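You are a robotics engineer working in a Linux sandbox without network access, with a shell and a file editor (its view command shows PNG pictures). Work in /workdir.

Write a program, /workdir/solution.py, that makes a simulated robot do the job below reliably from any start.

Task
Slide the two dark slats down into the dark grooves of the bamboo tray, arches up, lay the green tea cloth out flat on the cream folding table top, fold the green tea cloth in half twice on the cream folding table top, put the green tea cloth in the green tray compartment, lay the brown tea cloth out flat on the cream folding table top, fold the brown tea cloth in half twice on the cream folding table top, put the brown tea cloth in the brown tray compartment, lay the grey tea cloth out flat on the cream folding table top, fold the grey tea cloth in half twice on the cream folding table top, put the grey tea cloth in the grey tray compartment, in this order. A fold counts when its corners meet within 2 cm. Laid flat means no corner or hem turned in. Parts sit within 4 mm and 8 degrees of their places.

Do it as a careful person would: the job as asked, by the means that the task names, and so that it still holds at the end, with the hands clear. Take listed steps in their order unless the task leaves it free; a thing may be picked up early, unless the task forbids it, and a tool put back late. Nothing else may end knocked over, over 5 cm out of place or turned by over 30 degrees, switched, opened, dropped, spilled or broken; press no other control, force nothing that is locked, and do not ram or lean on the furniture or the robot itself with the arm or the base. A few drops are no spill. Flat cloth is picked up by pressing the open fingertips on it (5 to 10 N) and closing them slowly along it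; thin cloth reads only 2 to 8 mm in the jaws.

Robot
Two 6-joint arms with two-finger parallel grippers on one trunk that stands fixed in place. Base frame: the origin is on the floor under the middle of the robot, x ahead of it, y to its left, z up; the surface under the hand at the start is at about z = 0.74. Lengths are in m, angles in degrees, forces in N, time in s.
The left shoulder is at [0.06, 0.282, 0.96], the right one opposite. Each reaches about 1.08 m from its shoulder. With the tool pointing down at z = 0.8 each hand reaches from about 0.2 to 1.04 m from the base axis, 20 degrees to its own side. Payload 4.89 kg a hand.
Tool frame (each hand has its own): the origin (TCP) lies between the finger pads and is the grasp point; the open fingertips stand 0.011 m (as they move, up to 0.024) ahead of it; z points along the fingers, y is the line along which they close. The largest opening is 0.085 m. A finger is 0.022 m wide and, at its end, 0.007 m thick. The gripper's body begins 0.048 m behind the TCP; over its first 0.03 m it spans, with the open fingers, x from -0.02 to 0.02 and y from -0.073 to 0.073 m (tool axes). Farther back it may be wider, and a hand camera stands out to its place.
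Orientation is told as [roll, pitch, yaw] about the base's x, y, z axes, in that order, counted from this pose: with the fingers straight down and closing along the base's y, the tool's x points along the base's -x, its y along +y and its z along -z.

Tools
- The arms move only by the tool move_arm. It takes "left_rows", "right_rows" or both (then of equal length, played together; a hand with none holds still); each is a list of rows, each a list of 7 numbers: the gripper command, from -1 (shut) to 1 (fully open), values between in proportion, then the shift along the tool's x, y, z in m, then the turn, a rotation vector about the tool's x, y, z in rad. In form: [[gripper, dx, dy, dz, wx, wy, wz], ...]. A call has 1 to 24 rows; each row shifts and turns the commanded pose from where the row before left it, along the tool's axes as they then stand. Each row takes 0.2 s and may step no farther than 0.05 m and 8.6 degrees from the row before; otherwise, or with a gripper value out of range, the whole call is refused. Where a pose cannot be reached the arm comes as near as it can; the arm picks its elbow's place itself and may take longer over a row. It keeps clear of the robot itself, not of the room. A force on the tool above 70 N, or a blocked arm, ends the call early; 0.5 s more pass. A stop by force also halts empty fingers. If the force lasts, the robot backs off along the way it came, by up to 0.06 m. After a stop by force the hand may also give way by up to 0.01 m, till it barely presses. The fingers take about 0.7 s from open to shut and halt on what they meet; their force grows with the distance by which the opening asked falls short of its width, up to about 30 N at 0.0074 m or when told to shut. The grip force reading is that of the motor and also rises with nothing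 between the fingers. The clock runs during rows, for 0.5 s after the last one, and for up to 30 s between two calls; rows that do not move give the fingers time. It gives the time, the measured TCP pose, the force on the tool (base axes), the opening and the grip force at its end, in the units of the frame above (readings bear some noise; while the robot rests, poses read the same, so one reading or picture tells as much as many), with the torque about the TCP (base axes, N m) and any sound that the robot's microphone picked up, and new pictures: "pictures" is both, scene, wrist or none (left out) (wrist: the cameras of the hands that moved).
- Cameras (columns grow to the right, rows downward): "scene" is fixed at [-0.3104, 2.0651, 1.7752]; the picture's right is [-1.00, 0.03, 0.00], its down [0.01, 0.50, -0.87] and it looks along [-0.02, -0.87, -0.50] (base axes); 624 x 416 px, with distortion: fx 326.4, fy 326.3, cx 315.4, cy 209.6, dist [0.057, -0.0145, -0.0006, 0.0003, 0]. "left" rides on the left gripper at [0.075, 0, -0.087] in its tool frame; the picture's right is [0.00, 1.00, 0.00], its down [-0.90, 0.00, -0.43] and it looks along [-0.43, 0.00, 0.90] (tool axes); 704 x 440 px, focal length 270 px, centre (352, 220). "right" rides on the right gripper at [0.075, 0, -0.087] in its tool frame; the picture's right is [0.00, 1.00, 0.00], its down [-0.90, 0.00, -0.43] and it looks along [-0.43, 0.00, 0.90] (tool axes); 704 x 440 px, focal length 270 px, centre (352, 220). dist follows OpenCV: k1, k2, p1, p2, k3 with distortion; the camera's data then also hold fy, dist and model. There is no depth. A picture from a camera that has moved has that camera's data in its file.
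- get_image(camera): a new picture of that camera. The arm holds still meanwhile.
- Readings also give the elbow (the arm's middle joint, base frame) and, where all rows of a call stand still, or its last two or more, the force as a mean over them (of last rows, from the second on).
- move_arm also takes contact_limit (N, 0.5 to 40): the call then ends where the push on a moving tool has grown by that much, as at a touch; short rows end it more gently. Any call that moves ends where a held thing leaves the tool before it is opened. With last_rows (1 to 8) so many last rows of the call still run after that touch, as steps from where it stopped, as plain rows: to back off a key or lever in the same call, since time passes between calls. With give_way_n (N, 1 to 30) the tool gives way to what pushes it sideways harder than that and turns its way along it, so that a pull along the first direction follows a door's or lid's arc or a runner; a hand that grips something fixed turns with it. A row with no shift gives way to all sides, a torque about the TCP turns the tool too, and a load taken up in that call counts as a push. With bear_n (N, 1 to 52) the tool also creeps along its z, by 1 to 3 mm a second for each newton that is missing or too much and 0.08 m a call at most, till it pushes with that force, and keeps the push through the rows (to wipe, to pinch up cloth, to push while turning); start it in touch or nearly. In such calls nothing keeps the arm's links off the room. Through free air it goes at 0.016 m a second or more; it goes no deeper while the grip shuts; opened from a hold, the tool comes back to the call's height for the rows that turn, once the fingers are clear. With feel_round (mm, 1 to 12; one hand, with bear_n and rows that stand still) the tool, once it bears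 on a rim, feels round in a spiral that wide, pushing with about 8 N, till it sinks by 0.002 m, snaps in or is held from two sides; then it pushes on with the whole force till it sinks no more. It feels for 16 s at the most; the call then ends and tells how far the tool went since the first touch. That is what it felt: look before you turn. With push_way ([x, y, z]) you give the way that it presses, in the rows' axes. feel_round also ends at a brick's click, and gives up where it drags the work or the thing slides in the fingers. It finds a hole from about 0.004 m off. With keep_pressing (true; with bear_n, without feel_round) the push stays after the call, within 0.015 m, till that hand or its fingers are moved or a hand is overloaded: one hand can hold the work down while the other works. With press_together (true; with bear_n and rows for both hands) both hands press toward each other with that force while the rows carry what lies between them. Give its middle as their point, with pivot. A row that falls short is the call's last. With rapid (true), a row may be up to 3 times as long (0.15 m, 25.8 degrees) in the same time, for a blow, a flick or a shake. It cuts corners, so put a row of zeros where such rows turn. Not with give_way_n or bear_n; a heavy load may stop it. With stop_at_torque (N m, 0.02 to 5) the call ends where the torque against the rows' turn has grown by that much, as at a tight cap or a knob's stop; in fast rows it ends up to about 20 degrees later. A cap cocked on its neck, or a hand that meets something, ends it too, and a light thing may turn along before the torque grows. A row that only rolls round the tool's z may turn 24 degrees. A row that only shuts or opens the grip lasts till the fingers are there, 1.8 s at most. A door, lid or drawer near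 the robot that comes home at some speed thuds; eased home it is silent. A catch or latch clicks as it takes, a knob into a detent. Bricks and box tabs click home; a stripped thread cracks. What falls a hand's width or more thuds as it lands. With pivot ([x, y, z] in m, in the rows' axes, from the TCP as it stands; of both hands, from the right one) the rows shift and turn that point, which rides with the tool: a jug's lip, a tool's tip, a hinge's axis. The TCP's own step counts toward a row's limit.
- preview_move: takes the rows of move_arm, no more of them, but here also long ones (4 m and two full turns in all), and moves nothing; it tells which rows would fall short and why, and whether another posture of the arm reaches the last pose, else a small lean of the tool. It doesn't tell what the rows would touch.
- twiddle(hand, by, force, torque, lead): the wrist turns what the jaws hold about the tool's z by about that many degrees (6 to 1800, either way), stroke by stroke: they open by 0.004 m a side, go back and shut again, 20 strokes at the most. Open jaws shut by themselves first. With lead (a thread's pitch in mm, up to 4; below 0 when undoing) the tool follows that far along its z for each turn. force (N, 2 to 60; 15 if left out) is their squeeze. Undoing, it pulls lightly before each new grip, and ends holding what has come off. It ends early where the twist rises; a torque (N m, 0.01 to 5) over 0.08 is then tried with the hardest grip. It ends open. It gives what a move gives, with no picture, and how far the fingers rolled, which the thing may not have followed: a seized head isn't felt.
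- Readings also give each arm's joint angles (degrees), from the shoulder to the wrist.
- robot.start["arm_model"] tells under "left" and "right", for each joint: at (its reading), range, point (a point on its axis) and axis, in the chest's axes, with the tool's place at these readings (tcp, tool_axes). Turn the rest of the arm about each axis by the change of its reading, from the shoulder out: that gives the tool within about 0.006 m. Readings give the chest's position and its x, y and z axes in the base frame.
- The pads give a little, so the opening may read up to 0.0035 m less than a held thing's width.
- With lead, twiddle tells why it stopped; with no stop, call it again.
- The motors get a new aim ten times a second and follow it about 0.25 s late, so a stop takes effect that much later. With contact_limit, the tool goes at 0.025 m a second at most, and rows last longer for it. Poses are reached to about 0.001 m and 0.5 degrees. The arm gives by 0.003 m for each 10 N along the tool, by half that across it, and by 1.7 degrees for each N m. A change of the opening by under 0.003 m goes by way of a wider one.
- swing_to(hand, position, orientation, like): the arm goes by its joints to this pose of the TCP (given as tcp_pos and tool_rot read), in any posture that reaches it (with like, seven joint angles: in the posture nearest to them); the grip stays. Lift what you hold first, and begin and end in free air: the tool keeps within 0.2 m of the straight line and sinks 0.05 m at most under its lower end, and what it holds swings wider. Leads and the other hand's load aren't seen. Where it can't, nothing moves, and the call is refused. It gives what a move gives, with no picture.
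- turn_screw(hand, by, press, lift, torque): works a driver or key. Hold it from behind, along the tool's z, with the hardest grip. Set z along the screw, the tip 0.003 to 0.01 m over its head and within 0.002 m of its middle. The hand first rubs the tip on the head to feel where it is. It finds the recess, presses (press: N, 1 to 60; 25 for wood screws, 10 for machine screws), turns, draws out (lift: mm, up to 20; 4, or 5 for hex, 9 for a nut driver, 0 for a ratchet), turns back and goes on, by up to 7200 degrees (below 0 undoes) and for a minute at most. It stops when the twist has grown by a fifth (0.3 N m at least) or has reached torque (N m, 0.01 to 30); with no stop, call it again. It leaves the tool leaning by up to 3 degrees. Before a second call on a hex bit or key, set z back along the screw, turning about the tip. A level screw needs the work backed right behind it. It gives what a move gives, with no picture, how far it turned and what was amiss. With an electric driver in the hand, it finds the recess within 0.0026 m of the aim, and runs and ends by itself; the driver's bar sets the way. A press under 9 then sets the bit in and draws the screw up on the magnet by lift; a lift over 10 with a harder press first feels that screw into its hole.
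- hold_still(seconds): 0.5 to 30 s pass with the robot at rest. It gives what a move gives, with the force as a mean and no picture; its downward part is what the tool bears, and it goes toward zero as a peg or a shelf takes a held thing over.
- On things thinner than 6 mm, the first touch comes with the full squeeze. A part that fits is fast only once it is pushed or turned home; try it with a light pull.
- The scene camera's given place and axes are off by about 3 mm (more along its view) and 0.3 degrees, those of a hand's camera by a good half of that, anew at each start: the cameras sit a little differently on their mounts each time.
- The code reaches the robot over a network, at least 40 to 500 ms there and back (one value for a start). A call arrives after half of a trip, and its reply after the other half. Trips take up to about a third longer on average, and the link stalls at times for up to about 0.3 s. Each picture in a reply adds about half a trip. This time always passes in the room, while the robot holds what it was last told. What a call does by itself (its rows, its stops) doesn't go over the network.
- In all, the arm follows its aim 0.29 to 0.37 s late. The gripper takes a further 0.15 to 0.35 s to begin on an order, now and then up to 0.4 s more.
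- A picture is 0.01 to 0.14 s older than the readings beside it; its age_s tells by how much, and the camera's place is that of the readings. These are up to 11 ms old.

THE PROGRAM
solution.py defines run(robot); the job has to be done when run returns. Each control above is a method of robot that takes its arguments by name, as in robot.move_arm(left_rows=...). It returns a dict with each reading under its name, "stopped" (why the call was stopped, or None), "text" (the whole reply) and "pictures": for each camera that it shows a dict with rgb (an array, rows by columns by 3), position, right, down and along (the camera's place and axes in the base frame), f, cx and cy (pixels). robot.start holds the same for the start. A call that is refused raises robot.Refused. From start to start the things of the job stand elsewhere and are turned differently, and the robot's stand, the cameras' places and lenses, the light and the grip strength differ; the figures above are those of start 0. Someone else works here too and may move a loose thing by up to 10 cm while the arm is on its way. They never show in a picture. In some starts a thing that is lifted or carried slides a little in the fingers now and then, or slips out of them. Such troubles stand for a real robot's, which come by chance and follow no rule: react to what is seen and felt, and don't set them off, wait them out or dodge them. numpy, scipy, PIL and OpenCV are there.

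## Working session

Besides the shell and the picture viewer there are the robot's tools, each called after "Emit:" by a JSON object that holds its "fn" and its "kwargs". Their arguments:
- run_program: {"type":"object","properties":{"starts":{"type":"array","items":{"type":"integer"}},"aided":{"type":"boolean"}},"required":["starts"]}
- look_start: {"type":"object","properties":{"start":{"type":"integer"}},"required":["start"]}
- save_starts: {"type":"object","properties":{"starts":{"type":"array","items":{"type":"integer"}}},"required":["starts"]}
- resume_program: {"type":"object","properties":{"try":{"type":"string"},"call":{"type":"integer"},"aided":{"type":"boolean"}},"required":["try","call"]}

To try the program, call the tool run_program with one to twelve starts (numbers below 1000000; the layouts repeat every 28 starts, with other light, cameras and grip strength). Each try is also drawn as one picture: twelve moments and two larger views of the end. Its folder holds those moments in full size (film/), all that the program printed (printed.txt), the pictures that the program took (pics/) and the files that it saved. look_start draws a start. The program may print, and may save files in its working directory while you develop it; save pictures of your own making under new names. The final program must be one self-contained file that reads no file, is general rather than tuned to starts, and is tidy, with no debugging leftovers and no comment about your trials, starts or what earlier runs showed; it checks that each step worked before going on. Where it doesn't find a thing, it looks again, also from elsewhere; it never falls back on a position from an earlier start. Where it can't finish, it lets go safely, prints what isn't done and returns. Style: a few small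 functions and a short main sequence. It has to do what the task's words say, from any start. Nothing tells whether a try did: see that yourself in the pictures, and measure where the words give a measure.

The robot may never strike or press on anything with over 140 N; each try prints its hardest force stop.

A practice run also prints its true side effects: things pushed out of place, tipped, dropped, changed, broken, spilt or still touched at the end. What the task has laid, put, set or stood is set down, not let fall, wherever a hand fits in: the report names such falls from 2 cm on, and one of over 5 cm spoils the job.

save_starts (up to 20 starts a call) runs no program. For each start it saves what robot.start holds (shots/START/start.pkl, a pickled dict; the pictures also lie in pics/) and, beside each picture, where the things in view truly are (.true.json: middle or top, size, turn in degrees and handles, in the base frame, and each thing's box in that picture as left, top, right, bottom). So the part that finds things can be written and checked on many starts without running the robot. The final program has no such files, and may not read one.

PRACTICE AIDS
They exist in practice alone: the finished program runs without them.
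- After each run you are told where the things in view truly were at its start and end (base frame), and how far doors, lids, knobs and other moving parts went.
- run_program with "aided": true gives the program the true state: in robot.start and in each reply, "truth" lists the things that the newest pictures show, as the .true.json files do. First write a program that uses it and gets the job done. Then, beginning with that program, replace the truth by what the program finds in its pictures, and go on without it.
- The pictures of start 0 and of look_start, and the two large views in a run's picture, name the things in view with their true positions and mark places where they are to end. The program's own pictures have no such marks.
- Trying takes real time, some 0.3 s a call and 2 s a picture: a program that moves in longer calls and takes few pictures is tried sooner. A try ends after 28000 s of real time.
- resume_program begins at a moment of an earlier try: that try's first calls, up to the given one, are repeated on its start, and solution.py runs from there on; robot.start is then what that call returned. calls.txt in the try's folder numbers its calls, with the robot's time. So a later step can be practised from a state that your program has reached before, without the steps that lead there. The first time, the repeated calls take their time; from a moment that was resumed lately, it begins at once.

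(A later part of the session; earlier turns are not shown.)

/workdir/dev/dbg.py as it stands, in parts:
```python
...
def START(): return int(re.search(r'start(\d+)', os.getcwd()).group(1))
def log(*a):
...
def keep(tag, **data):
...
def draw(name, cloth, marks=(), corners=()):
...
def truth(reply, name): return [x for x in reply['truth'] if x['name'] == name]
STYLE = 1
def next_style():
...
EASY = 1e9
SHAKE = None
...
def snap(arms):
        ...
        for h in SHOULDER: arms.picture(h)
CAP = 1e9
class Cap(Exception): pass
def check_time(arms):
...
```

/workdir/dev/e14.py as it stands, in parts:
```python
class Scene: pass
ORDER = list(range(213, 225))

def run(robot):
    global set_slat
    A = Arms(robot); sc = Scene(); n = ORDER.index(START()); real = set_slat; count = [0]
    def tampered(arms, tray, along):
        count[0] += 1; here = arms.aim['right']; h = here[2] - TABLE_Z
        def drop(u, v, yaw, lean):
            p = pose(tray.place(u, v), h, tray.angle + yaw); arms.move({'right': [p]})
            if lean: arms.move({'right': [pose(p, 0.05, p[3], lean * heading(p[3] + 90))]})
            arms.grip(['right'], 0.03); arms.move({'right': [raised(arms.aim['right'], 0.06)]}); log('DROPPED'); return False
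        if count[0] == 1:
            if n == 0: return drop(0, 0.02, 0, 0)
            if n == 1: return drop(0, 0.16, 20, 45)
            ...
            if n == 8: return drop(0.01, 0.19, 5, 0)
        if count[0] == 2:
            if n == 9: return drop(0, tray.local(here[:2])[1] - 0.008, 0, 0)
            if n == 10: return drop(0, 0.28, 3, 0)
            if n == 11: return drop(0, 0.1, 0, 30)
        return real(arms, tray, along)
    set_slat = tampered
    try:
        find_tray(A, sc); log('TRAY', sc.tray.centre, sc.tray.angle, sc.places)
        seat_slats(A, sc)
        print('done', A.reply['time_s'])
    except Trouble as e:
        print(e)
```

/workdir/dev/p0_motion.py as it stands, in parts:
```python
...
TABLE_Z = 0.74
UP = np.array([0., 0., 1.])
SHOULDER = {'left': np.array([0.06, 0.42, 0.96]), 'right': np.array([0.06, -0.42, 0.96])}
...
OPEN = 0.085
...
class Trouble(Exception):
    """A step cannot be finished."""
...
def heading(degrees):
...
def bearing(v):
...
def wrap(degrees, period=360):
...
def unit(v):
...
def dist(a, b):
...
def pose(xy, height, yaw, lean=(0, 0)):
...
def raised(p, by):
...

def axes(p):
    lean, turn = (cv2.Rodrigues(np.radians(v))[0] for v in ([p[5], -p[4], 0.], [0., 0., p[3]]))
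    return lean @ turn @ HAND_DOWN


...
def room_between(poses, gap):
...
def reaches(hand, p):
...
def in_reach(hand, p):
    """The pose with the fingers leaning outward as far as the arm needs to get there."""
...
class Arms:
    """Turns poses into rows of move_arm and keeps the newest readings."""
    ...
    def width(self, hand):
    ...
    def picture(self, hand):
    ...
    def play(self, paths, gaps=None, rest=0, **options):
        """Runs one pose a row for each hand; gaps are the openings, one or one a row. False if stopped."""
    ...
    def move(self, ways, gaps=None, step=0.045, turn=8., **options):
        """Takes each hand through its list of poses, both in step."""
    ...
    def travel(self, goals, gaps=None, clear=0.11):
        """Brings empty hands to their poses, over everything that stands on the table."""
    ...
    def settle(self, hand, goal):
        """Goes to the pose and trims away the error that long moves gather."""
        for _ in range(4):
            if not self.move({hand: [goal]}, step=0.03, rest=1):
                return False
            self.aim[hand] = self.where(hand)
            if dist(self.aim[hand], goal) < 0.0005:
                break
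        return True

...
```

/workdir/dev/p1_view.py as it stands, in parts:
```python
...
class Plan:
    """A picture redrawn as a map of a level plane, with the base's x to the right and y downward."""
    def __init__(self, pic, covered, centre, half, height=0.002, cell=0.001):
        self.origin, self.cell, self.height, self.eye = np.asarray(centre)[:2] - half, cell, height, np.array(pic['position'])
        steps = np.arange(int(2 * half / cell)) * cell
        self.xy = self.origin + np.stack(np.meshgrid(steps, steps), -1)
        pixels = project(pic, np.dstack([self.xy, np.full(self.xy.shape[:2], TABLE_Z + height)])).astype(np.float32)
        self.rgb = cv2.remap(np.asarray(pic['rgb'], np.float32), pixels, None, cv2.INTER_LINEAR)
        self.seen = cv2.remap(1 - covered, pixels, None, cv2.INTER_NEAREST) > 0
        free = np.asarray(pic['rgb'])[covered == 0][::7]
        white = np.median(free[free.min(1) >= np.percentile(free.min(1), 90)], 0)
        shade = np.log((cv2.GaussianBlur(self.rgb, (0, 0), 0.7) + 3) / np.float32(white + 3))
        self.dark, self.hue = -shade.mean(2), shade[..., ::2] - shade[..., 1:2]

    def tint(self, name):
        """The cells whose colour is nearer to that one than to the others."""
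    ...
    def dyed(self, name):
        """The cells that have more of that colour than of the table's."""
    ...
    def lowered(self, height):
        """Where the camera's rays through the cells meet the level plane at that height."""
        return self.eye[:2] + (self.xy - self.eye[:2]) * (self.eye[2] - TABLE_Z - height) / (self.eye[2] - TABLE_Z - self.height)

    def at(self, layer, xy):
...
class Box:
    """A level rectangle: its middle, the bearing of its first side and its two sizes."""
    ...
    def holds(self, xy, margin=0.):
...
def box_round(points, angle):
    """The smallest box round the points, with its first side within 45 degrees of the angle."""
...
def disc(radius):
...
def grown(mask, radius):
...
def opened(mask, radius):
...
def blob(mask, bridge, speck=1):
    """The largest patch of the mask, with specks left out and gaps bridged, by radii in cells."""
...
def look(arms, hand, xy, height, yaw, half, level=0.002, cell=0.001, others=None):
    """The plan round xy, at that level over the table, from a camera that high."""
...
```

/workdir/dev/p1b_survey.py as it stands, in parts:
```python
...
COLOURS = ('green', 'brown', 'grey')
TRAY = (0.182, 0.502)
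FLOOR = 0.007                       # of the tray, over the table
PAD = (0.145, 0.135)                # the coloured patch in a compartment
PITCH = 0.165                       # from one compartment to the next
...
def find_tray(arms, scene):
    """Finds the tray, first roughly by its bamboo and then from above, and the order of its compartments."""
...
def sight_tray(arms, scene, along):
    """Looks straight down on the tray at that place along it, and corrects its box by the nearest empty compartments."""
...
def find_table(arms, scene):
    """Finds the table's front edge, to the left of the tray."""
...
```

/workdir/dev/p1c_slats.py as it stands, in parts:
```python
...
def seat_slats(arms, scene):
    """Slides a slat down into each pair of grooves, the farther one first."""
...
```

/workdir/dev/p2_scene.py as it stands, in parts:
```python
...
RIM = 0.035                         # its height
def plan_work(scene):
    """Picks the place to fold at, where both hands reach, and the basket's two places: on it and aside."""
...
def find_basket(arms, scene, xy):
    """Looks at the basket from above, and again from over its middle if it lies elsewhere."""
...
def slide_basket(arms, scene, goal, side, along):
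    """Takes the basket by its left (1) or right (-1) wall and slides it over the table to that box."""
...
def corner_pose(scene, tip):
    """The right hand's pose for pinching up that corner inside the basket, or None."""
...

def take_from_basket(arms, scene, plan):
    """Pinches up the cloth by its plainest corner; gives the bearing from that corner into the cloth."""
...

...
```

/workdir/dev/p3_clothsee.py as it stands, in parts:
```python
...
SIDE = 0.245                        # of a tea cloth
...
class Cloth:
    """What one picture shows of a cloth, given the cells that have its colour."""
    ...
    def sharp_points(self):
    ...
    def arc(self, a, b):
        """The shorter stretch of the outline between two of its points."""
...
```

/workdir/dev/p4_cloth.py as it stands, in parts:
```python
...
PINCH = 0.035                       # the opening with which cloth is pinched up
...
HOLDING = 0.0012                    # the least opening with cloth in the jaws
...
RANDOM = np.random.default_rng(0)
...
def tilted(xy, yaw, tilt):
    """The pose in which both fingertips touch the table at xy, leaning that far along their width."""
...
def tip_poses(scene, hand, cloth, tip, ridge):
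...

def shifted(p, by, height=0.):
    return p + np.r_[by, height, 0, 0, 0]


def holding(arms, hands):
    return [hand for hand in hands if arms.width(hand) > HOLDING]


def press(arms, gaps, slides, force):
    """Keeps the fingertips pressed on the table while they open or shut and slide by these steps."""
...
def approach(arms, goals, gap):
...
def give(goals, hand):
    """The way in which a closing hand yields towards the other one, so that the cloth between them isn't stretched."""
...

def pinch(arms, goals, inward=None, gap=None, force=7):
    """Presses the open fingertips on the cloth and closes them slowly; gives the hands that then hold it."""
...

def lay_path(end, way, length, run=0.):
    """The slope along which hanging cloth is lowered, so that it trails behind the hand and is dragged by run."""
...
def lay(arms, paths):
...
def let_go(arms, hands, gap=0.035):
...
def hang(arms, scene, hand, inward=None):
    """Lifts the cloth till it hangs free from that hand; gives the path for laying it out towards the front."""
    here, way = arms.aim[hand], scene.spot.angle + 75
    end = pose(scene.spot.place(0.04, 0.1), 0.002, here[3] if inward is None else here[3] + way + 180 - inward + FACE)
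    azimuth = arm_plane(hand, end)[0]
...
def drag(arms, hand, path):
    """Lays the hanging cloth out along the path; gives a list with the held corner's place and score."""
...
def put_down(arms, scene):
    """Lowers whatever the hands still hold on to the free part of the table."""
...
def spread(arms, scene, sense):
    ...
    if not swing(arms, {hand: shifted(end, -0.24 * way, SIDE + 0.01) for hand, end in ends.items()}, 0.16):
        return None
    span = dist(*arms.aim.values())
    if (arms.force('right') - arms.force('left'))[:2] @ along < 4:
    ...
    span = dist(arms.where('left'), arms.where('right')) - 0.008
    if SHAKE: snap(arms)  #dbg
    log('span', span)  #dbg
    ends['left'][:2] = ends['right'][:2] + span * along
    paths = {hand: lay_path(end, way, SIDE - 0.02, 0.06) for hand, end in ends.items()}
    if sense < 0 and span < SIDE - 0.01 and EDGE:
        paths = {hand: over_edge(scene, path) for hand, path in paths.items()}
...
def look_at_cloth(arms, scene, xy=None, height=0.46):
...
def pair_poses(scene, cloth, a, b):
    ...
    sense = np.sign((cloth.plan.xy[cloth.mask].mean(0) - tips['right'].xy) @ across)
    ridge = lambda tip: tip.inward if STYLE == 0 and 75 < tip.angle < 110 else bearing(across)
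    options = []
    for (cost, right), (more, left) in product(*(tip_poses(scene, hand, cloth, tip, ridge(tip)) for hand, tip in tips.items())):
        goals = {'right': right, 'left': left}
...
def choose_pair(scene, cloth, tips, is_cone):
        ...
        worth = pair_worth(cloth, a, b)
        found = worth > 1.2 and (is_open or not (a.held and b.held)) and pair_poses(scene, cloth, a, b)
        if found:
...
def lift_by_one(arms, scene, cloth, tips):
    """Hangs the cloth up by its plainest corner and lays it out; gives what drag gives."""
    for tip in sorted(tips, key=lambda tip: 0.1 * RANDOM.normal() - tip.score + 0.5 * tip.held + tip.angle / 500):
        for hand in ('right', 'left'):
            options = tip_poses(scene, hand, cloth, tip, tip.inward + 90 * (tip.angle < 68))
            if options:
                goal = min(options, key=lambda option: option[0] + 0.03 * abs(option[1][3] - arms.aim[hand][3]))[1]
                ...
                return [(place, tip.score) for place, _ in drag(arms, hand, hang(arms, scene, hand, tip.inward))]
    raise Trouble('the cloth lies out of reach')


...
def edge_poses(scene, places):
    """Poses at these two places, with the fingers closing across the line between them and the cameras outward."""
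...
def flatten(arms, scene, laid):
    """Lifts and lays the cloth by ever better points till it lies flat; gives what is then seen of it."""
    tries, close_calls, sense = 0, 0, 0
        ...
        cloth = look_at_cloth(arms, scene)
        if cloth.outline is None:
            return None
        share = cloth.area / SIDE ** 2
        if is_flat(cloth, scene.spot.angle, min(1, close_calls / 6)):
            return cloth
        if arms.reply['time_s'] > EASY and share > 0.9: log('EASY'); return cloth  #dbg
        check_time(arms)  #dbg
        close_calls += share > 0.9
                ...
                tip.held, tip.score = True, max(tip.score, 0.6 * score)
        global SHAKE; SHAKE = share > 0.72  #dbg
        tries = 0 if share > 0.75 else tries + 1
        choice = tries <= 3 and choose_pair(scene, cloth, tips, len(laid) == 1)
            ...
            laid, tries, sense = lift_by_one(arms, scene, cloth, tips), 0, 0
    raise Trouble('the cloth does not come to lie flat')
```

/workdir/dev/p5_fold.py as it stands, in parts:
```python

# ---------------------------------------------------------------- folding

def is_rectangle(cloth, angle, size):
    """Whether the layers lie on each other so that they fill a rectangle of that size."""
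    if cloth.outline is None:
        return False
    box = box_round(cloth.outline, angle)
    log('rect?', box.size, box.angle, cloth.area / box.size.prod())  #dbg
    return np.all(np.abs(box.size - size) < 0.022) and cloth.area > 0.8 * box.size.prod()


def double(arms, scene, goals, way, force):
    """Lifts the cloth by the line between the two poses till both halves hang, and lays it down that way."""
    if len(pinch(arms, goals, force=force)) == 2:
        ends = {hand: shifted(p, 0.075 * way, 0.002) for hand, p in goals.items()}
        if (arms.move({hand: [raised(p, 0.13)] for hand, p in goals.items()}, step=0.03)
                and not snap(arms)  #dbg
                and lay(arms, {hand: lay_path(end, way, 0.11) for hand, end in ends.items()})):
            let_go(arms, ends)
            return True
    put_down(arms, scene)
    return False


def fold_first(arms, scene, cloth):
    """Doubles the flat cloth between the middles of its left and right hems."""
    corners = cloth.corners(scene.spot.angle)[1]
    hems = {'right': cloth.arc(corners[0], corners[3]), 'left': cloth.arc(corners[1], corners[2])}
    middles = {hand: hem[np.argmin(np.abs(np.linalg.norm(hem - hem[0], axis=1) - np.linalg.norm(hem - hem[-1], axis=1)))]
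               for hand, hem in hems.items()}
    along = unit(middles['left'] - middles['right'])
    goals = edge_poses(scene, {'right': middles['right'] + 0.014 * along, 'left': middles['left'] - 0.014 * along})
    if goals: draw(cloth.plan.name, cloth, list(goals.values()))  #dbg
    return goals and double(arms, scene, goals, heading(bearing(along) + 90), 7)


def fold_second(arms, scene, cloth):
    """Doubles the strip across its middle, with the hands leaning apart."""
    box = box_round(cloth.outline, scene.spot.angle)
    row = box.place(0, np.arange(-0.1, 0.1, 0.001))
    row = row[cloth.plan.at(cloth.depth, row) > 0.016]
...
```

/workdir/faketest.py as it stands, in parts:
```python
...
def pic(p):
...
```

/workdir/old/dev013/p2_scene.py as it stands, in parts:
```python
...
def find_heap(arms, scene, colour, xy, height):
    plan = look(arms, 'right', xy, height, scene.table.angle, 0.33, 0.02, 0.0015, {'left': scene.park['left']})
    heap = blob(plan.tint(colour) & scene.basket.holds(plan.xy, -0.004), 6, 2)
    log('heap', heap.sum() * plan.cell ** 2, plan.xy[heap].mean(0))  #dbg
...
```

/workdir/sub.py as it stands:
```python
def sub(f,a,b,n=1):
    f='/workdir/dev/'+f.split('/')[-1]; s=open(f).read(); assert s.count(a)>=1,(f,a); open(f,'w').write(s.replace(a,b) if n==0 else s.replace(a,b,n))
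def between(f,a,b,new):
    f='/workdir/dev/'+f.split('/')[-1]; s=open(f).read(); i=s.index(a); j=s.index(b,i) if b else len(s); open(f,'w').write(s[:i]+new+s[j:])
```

```bash
cd /workdir; cp -r dev dev_bak8; python3 - <<'E'
from sub import *
f='p4_cloth.py'
between(f,'def pinch(','def lay_path(','''def nip(arms, yields, gap, force):
    """Presses the open fingertips down, closes them slowly and lifts a little; each hand yields by a share of its stroke."""
    gaps = np.r_[[gap] * 4, np.linspace(gap, 0, int(gap / 0.004)), 0, 0]
    press(arms, gaps, {hand: np.outer(gap - np.r_[gap, gap, gaps[:-2]], way) for hand, way in yields.items()}, force)
    arms.move({hand: [raised(arms.aim[hand], 0.025)] for hand in yields}, rest=1)
    log('pinch', {h: round(arms.width(h) * 1000, 1) for h in yields})  #dbg


def pinch(arms, goals, inward=None, gap=PINCH, force=7):
    """Pinches the cloth up at these poses, if need be again and farther inward; gives the hands that then hold it."""
    approach(arms, goals, gap)
    empty = list(goals)
    for retry in range(3):
        if retry:
            arms.play({hand: [arms.aim[hand]] * 3 for hand in empty}, dict.fromkeys(empty, gap))
            deeper = {hand: 0.004 * retry * heading(inward[hand]) if inward else (0, 0) for hand in empty}
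            arms.move({hand: [shifted(goals[hand], deeper[hand], height) for height in (0.02, 0.004)] for hand in empty})
        nip(arms, {hand: 0.3 * give(goals, hand) for hand in empty}, gap, min(10, force + 1.5 * retry))
        empty = [hand for hand in goals if arms.width(hand) <= HOLDING]
        if not empty:
            break
    return holding(arms, goals)


''')
sub(f,' - inward + FACE)',' - inward)')
sub(f,' and span < SIDE - 0.01 and EDGE:',' and span < SIDE - 0.01:')
sub(f,"    if SHAKE: snap(arms)  #dbg\n","")
sub(f,"        global SHAKE; SHAKE = share > 0.72  #dbg\n","")
sub(f,"        if arms.reply['time_s'] > EASY and share > 0.9: log('EASY'); return cloth  #dbg\n","")
sub(f,"    ridge = lambda tip: tip.inward if STYLE == 0 and 75 < tip.angle < 110 else bearing(across)\n","")
sub(f,"tip_poses(scene, hand, cloth, tip, ridge(tip))","tip_poses(scene, hand, cloth, tip, bearing(across))")
sub(f,"found = worth > 1.2 and","found = worth > 1 and")
sub(f,"""            options = tip_poses(scene, hand, cloth, tip, tip.inward + 90 * (tip.angle < 68))
""","""            options = [option for turn in ((90,) if tip.angle < 68 else (45, -45))
                       for option in tip_poses(scene, hand, cloth, tip, tip.inward + turn)]
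""")
sub(f,"    raise Trouble('the cloth lies out of reach')\n","    return None\n")
sub(f,'''lays it out; gives what drag gives."""''','''lays it out; gives what drag gives, or None if none is in reach."""''')
sub(f,"        if cloth.outline is None:\n            return None\n        share","        if cloth.outline is None or laid is None:\n            return None\n        share")
sub(f,'''gives what is then seen of it."""''','''gives what is then seen of it, or None if it is lost."""''')
sub(f,"raise Trouble('the cloth does not come to lie flat')","raise Trouble(f'the {scene.colour} cloth does not come to lie flat')")
sub(f,"def shifted(p, by, height=0.):\n    return p + np.r_[by, height, 0, 0, 0]\n\n\n","")
f='p0_motion.py'
sub(f,"def axes(p):","def shifted(p, by, height=0.):\n    return p + np.r_[by, height, 0, 0, 0]\n\n\ndef leaning(p, by):\n    return p + np.r_[0, 0, 0, 0, by]\n\n\ndef axes(p):")
f='p1_view.py'
sub(f,"        self.origin, self.cell, self.height, self.eye = np.asarray(centre)[:2] - half, cell, height, np.array(pic['position'])\n",
"        self.pic, self.covered = pic, covered\n        self.origin, self.cell, self.height = np.asarray(centre)[:2] - half, cell, height\n")
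sub(f,"        return self.eye[:2] + (self.xy - self.eye[:2]) * (self.eye[2] - TABLE_Z - height) / (self.eye[2] - TABLE_Z - self.height)",
"        eye = self.pic['position'] - TABLE_Z * UP\n        return eye[:2] + (self.xy - eye[:2]) * (eye[2] - height) / (eye[2] - self.height)")

f='p2_scene.py'
sub(f,"""    for _ in range(4):
        plan = look(arms, 'left', xy, 0.46, scene.table.angle - 180, 0.36, RIM, 0.0015)""","""    for _ in range(4):
        plan = look(arms, 'left', xy, 0.46, scene.table.angle - 180, 0.36, RIM, 0.0015, {'right': scene.park['right']} if arms.gap['right'] else None)""")
between(f,'def take_from_basket(',None,'''def take_from_basket(arms, scene):
    """Pinches up the cloth by its plainest corner; gives the bearing from that corner into the cloth, or None."""
    whole = slide_basket(arms, scene, scene.near, -1, 0.13)
    cells = heap_cells(scene, whole)
    if not cells.any():
        return None
    xy = whole.xy[cells].mean(0)
    close = look(arms, 'right', xy, 0.3, scene.basket.angle, 0.2, 0.005, others={'left': scene.park['left']})
    cloths = [Cloth(plan, heap_cells(scene, plan)) for plan in (close, Plan(whole.pic, whole.covered, xy, 0.2, 0.005))]
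    tips = [tip for cloth in cloths if cloth.outline is not None for tip in cloth.sharp_points()]
    for tip in sorted(tips, key=lambda tip: 0.1 * scene.misses * RANDOM.normal() - tip.score):
        goal = corner_pose(scene, tip)
        if goal is not None:
            draw(close.name, cloths[0], [goal], tips); log(close.name, 'fetch', scene.colour, tip.score, scene.basket.local(tip.xy))  #dbg
            return tip.inward if pinch(arms, {'right': goal}, gap=0.03) else None


def heap_cells(scene, plan):
    cells = blob(plan.tint(scene.colour) & scene.basket.holds(plan.xy, -0.004), round(0.008 / plan.cell), 2)
    return cells & (cells.sum() * plan.cell ** 2 > 0.003)


def take_stray(arms, scene):
    """Looks over the tray and the table for the cloth and pinches it up where no wall is near; False if it isn't seen."""
    tray = scene.tray
    for place in ((0.05, scene.places[scene.colour]), (0.25, 0.1), (0.2, -0.15)):
        plan = look(arms, 'right', tray.place(*place), 0.4, tray.angle, 0.35, FLOOR, others={'left': scene.park['left']})
        local, patch = tray.local(plan.xy), Box(tray.place(0, scene.places[scene.colour]), tray.angle, PAD)
        cells = plan.dyed(scene.colour) & plan.tint(scene.colour) & scene.table.holds(plan.xy, -0.004)
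        cells &= ~patch.holds(plan.xy, 0.004) | grown(stripes(plan) & patch.holds(plan.xy, -0.006), 25)
        depth = ndimage.distance_transform_edt(blob(cells, 5, 4))
        free = ~tray.holds(plan.xy, 0.028) | (np.abs(local[..., 0]) < 0.055) & (np.abs(wrap(local[..., 1], PITCH)) < 0.05)
        free &= ~scene.basket.holds(plan.xy, 0.028) & (np.linalg.norm(plan.xy - SHOULDER['right'][:2], axis=2) < 0.95)
        if (depth * free).max() > 12:
            xy = plan.xy.reshape(-1, 2)[np.argmax(depth * free)]
            goal = in_reach('right', pose(xy, 0.004 + FLOOR * tray.holds(xy), bearing(xy - SHOULDER['right'][:2])))
            log(plan.name, 'stray', tray.local(xy))  #dbg
            pinch(arms, {'right': goal})
            return True
    return False


def fetch(arms, scene):
    """Lifts the cloth out of the basket, or from where it has got to, and draws it out on the cleared table."""
    for scene.misses in range(6):
        is_new, scene.is_new = scene.is_new, False
        if is_new or heap_cells(scene, find_basket(arms, scene, scene.basket.centre)).any():
            inward = take_from_basket(arms, scene)
        else:
            slide_basket(arms, scene, scene.aside, -1, 0.13)
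            inward = None
            if not take_stray(arms, scene):
                return []
        if holding(arms, ['right']) and not arms.gap['right']:
            path = hang(arms, scene, 'right', inward)
            if holding(arms, ['right']):
                slide_basket(arms, scene, scene.aside, -1, 0.13)
                return drag(arms, 'right', path)
    raise Trouble(f'the {scene.colour} cloth cannot be picked up')
''')
sub(f,"""    for _ in range(4):
        if not there():
            grips""","""    if arms.gap['right']:
        arms.travel({'right': scene.park['right']})
    for _ in range(4):
        if not there():
            grips""")
sub(f,", 0.0015, {'right': scene.park['right']} if arms.gap['right'] else None)",""", 0.0015,
                    {'right': scene.park['right']} if arms.gap['right'] else None)""")

open('dev/p5_fold.py','w').write('''

# ---------------------------------------------------------------- folding

def is_rectangle(cloth, angle, size):
    """Whether the layers lie on each other so that they fill a rectangle of that size."""
    if cloth.outline is None:
        return False
    box, corners = cloth.corners(angle)
    sides = np.array([dist(corners[k].xy, corners[k - 1].xy) for k in range(4)])
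    log('rect?', (box.size * 1000).round(), (sides * 1000).round(), round(box.angle), cloth.area / box.size.prod())  #dbg
    return np.all(np.abs(box.size - size) < 0.028) and cloth.area > 0.77 * box.size.prod()


def set_down(arms, paths, way, lean):
    """Lays the hanging cloth down along the paths with the fingers trailing, and draws them off it forward."""
    paths = {hand: [leaning(p, -lean * way * min(1, k / 3)) for k, p in enumerate(path)] for hand, path in paths.items()}
    if not lay(arms, paths) or len(holding(arms, paths)) < len(paths):
        return False
    let_go(arms, paths, 0.018)
    return arms.move({hand: [shifted(path[-1], 0.015 * way, 0.02)] for hand, path in paths.items()}, step=0.01)


def double(arms, scene, goals, way, reach, force):
    """Lifts the cloth by the line between the two poses till both halves hang, and lays it down that far that way."""
    if len(pinch(arms, goals, force=force)) == 2:
        middle = np.mean([p[:2] for p in goals.values()], 0)
        goals = {hand: shifted(p, 0.0015 * unit(middle - p[:2])) for hand, p in goals.items()}
        paths = {hand: lay_path(pose(p[:2] + reach * way, 0.006, p[3], p[4:]), way, 0.11, 0.05) for hand, p in goals.items()}
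        if arms.move({hand: [raised(p, 0.13)] for hand, p in goals.items()}, step=0.03) and set_down(arms, paths, way, 30):
            return True
    put_down(arms, scene)
    return False


def fold_first(arms, scene, cloth):
    """Doubles the flat cloth between the middles of its left and right hems; gives the strip if it is neat."""
    corners = cloth.corners(scene.spot.angle)[1]
    hems = {'right': cloth.arc(corners[0], corners[3]), 'left': cloth.arc(corners[1], corners[2])}
    middles = {hand: hem[np.argmin(np.abs(np.linalg.norm(hem - hem[0], axis=1) - np.linalg.norm(hem - hem[-1], axis=1)))]
               for hand, hem in hems.items()}
    along = unit(middles['left'] - middles['right'])
    goals = edge_poses(scene, {'right': middles['right'] + 0.014 * along, 'left': middles['left'] - 0.014 * along})
    if goals: draw(cloth.plan.name, cloth, list(goals.values()))  #dbg
    reach = 0.085 - scene.spot.local(middles['right'])[1]
    if not goals:
        lift_by_one(arms, scene, cloth, cloth.sharp_points())
    elif double(arms, scene, goals, heading(bearing(along) + 90), reach, 7):
        strip = look_at_cloth(arms, scene, scene.spot.place(0.02, 0.03), 0.36)
        return strip if is_rectangle(strip, scene.spot.angle, (SIDE, SIDE / 2)) else None


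def fold_second(arms, scene, strip):
    """Doubles the strip across its middle, with the hands leaning apart; gives the square if it is neat."""
    box, corners = strip.corners(scene.spot.angle)
    front, back = (corners[0].xy + corners[1].xy) / 2, (corners[2].xy + corners[3].xy) / 2
    line = Box((front + back) / 2, bearing(corners[1].xy + corners[2].xy - corners[0].xy - corners[3].xy), box.size)
    row = line.place(0, np.arange(-0.1, 0.1, 0.001))
    row = row[strip.plan.at(strip.depth, row) > 0.009]
    for lean in range(6, 40, 2):
        goals = {'right': tilted(row[5], line.angle + 90, 0), 'left': tilted(row[-1], line.angle - 90, lean)}
        if room_between(goals, PINCH) > 0.017:
            break
    draw(strip.plan.name, strip, list(goals.values())); log('room', lean, [reaches(h, p) for h, p in goals.items()])  #dbg
    if double(arms, scene, goals, -line.axes[0], scene.spot.local(line.centre)[0] + 0.06, 10):
        return look_at_square(arms, scene)


def look_at_square(arms, scene):
    square = look_at_cloth(arms, scene, scene.spot.place(-0.01, 0.03), 0.28)
    return square if is_rectangle(square, scene.spot.angle, (SIDE / 2, SIDE / 2)) else None


def take_folded(arms, scene, square):
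    """Pins the folded cloth with one finger and scoops up its last fold with the other; True if all layers are held."""
    for _ in range(3):
        box = box_round(square.outline, scene.spot.angle)
        row = box.place(np.arange(-0.1, 0.1, 0.001), 0)
        edge = row[square.plan.at(square.depth, row) > 0.0005][0]
        goal = pose(edge + (PINCH / 2 - 0.004) * box.axes[0], 0.003, box.angle - 90, 5 * box.axes[0])
        draw(square.plan.name, square, [goal])  #dbg
        arms.travel({'left': scene.park['left']})
        side_photo(arms, square)  #dbg
        approach(arms, {'right': goal}, PINCH)
        nip(arms, {'right': SCOOP * box.axes[0]}, PINCH, 8)
        if arms.width('right') > 2 * HOLDING:
            return arms.move({'right': [raised(arms.aim['right'], 0.15)]}, step=0.03)
        arms.move({'right': [raised(arms.aim['right'], -0.016)]})
        let_go(arms, ['right'])
        square = look_at_square(arms, scene)
        if not square:
            break
    return False


def put_in_tray(arms, scene):
    """Draws the hanging square over the tray's rim into its compartment."""
    tray, along = scene.tray, scene.places[scene.colour]
    path = [pose(tray.place(across, along), height, tray.angle - 90) for across, height in
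            ((0.125, 0.15), (0.08, 0.11), (0.025, 0.07), (-0.02, 0.038), (-0.037, 0.024), (-0.035, 0.016))]
    if not set_down(arms, {'right': path}, -tray.axes[0], 20):
        put_down(arms, scene)


def stripes(plan):
    ridges = cv2.morphologyEx(-plan.dark, cv2.MORPH_TOPHAT, disc(5))
    return opened(plan.seen & (ridges > 0.3) & ~plan.tint('bamboo'), 1)


def is_in_tray(arms, scene):
    """Whether the cloth lies within its compartment with its stripes straight and side by side."""
    plan = sight_tray(arms, scene, scene.places[scene.colour])
    room = Box(scene.tray.place(0, scene.places[scene.colour]), scene.tray.angle, (TRAY[0] - 0.012, PITCH - 0.015))
    lines = stripes(plan) & room.holds(plan.xy)
    slope = np.gradient(cv2.GaussianBlur(lines * 1., (0, 0), 2))
    slope = slope[0] + 1j * slope[1]
    order = abs((slope ** 2).sum()) / max(1e-9, (abs(slope) ** 2).sum())
    spilt = opened(plan.tint(scene.colour) & room.holds(plan.xy, 0.04) & (np.abs(room.local(plan.xy)[..., 0]) > TRAY[0] / 2), 3)
    log(plan.name, 'intray', lines.sum(), order, spilt.sum())  #dbg
    return lines.sum() > 400 and order > 0.75 and spilt.sum() < 50
''')
open('dev/p6_main.py','w').write('''

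# ---------------------------------------------------------------- the job

class Scene:
    """What has been found so far."""

    def __init__(self):
        self.basket = self.home = None


def put_away(arms, scene, colour):
    """Lays that cloth out, folds it twice and puts it in its compartment; what comes out untidy is done again."""
    scene.colour, scene.is_new = colour, True
    laid = None
    for _ in range(12):
        laid = fetch(arms, scene) if laid is None else []
        cloth = flatten(arms, scene, laid)
        if cloth is None:
            laid = None
            continue
        log('FLAT', arms.reply['time_s'])  #dbg
        strip = fold_first(arms, scene, cloth)
        square = strip and fold_second(arms, scene, strip)
        log('FOLDED', bool(strip), bool(square), arms.reply['time_s'])  #dbg
        if square and take_folded(arms, scene, square):
            put_in_tray(arms, scene)
            if is_in_tray(arms, scene):
                log('PLACED', arms.reply['time_s'])  #dbg
                return
            laid = None
    raise Trouble(f'the {colour} cloth does not come out neatly folded')


def survey_table(arms, scene):
    """Finds the table and the basket, and draws the basket up beside the tray."""
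    find_table(arms, scene)
    plan_work(scene)
    find_basket(arms, scene, scene.tray.place(0.25, 0.04))
    scene.home = scene.basket
    slide_basket(arms, scene, scene.near, 1, 0.1)


def put_basket_back(arms, scene):
    slide_basket(arms, scene, scene.near, -1, 0.13)
    slide_basket(arms, scene, scene.home, 1, 0.1)
''')
f='dbg.py'
between(f,'STYLE = 1','CAP = 1e9','''SCOOP = 0.5
def side_photo(arms, sq):
    box = box_round(sq.outline, 45)
    p = pose(box.place(0.035, -box.size[1] / 2 - 0.012), 0.022, box.angle + 90, 33 * box.axes[1])
    arms.travel({'right': p}, {'right': OPEN}, clear=0.07); arms.move({'right': [p]}); log(keep('side', pic=arms.picture('right')))
''')
open('dev/e15.py','w').write('''
ORDER = list(range(213, 225))

def run(robot):
    global set_slat, CAP, SCOOP
    A = Arms(robot); sc = Scene(); n = ORDER.index(START()); real = set_slat; count = [0]
    SCOOP = (0.5, 0.5, 0.2)[n % 3]; CAP = 640; log('SCOOP', SCOOP, time.ctime())
'''+open('dev/e14.py').read().split("count = [0]\n")[1].split("    try:")[0]+'''    find_tray(A, sc)
    try:
        seat_slats(A, sc)
    except Trouble as e:
        print(e); log('SLATFAIL')
    try:
        survey_table(A, sc)
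        for colour in COLOURS:
            check_time(A); put_away(A, sc, colour)
    except (Cap, Trouble) as e:
        log('END', repr(e)); print(repr(e))
    put_basket_back(A, sc)
    log(time.ctime())
''')
E
./build.sh dev/e15.py; cat faketest.py fake2.py
```

```text
import sys; sys.path.insert(0,'/workdir')
import fake, solution as S, numpy as np, cv2, os, re
st=int(re.search(r'start(\d+)',os.getcwd()).group(1))
R=fake.Fake(st); T=R.start['truth']; sc0=S.Scene(R.start)
a=S.bearing(sc0.heaps['green']-sc0.heaps['grey'])-90
W={'basket':S.Box(sc0.heaps['brown'],a,S.BASKET),'cloth':None,'sc':None,'n':0}
h=.1225
SH={'kite':[(-.045,-.21),(-.1,-.11),(.045,.12),(.07,-.16)],'tri':[(-h,-h),(-h,h),(h,-h)],'near':[(-h,-h),(-h,h),(.07,h),(h,.07),(h,-h)],'flat':[(-h,-h),(-h,h),(h,h),(h,-h)],
    'half':[(-h,-.04),(-h,.08),(h,.08),(h,-.04)],'quarter':[(-.08,-.04),(-.08,.08),(.04,.08),(.04,-.04)]}
def pic(p):
    im=np.full((440,704,3),160,np.uint8)
    q=lambda B,pts,z:[S.project(p,np.array([[*B.place(*x),z] for x in pts])).astype(np.int32)]
    B=W['basket']; cv2.fillPoly(im,q(B,[(-.0775,-.26),(-.0775,.26),(.0775,.26),(.0775,-.26)],.775),(62,85,112))
    for v,c in((.17,(42,62,48)),(0,(72,49,41)),(-.17,(74,78,87))): cv2.fillPoly(im,q(B,[(-.06,v-.06),(-.06,v+.06),(.06,v+.06),(.06,v-.06)],.76),c)
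    if W['cloth']:
        B=W['sc'].spot; m=cv2.fillPoly(np.zeros((440,704),np.uint8),q(B,SH[W['cloth']],.742),1); c=np.zeros_like(im); c[:]={'green':(42,62,48),'brown':(72,49,41),'grey':(74,78,87)}[W['sc'].colour]
        for v in np.linspace(-.104,.104,5): cv2.fillPoly(c,q(B,[(-.125,v-.002),(-.125,v+.002),(.125,v+.002),(.125,v-.002)],.742),(150,150,150))
        im[m>0]=c[m>0]
    return im
R.pic=pic
def after(name,f):
    g=getattr(S,name)
    def w(*a,**k):
        r=g(*a,**k); W['sc']=a[1]; f(*a); return r
    setattr(S,name,w)
g0=S.find_basket
def fb(A,sc,xy):
    if hasattr(sc,'basket'): W['basket']=sc.basket
    return g0(A,sc,xy)
S.find_basket=fb
after('fetch',lambda *a:W.update(cloth='kite'))
after('lift_by_one',lambda *a:W.update(cloth='kite'))
after('lift_by_two',lambda *a:W.update(cloth={'kite':'tri','tri':'near','near':'flat','flat':'flat'}[W['cloth']]))
after('fold_first',lambda *a:W.update(cloth='half')); after('fold_second',lambda *a:W.update(cloth='quarter'))
after('put_in_tray',lambda *a:W.update(cloth=None))
S.run(R)
import sys; sys.path.insert(0,'/workdir')
import fake, solution as S, numpy as np, cv2, pickle, glob
# replay the nearest saved picture of run 015
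st=0; R=fake.Fake(st)
P=[pickle.load(open(f,'rb'))['pic'] for f in sorted(glob.glob(f'/workdir/runs/015_start{st}/k*.pkl')) if not any(k in f for k in('held','over','down'))]+[R.start['pictures']['right']]
R.pic=lambda p:None
g=R.get_image
def gi(camera):
    p=g(camera)['pictures'][camera]; return {'pictures':{camera:min(P,key=lambda q:np.linalg.norm(q['position']-p['position']))}}
R.get_image=gi
m=R.move_arm
def ma(**k):
    r=m(**k); r['right_width']=max(r['right_width'],0.005)
    if 'bear_n' in k: r['right_tcp_pos'][2]-=0.014
    return r
R.move_arm=ma
S.run(R)
```

```bash
cd /workdir; ls; ls dev; wc -l dev/p*.py dev/dbg.py dev/e15.py
```

```text
__pycache__
brief.py
build.sh
dev
dev_bak8
fake.py
fake2.py
faketest.py
ks.py
lib.py
off.py
old
pics
pk.py
reach.py
runs
seq.py
sheet.py
shots
slog.py
solution.py
start0
sub.py
summ.py
t1.py
v
zoom.py
dbg.py
e1.py
e10.py
e11.py
e12.py
e13.py
e14.py
e15.py
e2.py
e3.py
e4.py
e5.py
e6.py
e7.py
e8.py
e9.py
lib0.py
old_p4.py
p0_motion.py
p1_view.py
p1b_survey.py
p1c_slats.py
p2_scene.py
p3_clothsee.py
p4_cloth.py
p5_fold.py
p6_main.py
  221 dev/p0_motion.py
  154 dev/p1_view.py
   93 dev/p1b_survey.py
  182 dev/p1c_slats.py
  128 dev/p2_scene.py
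   78 dev/p3_clothsee.py
  366 dev/p4_cloth.py
  120 dev/p5_fold.py
   46 dev/p6_main.py
   50 dev/dbg.py
   42 dev/e15.py
 1480 total
```

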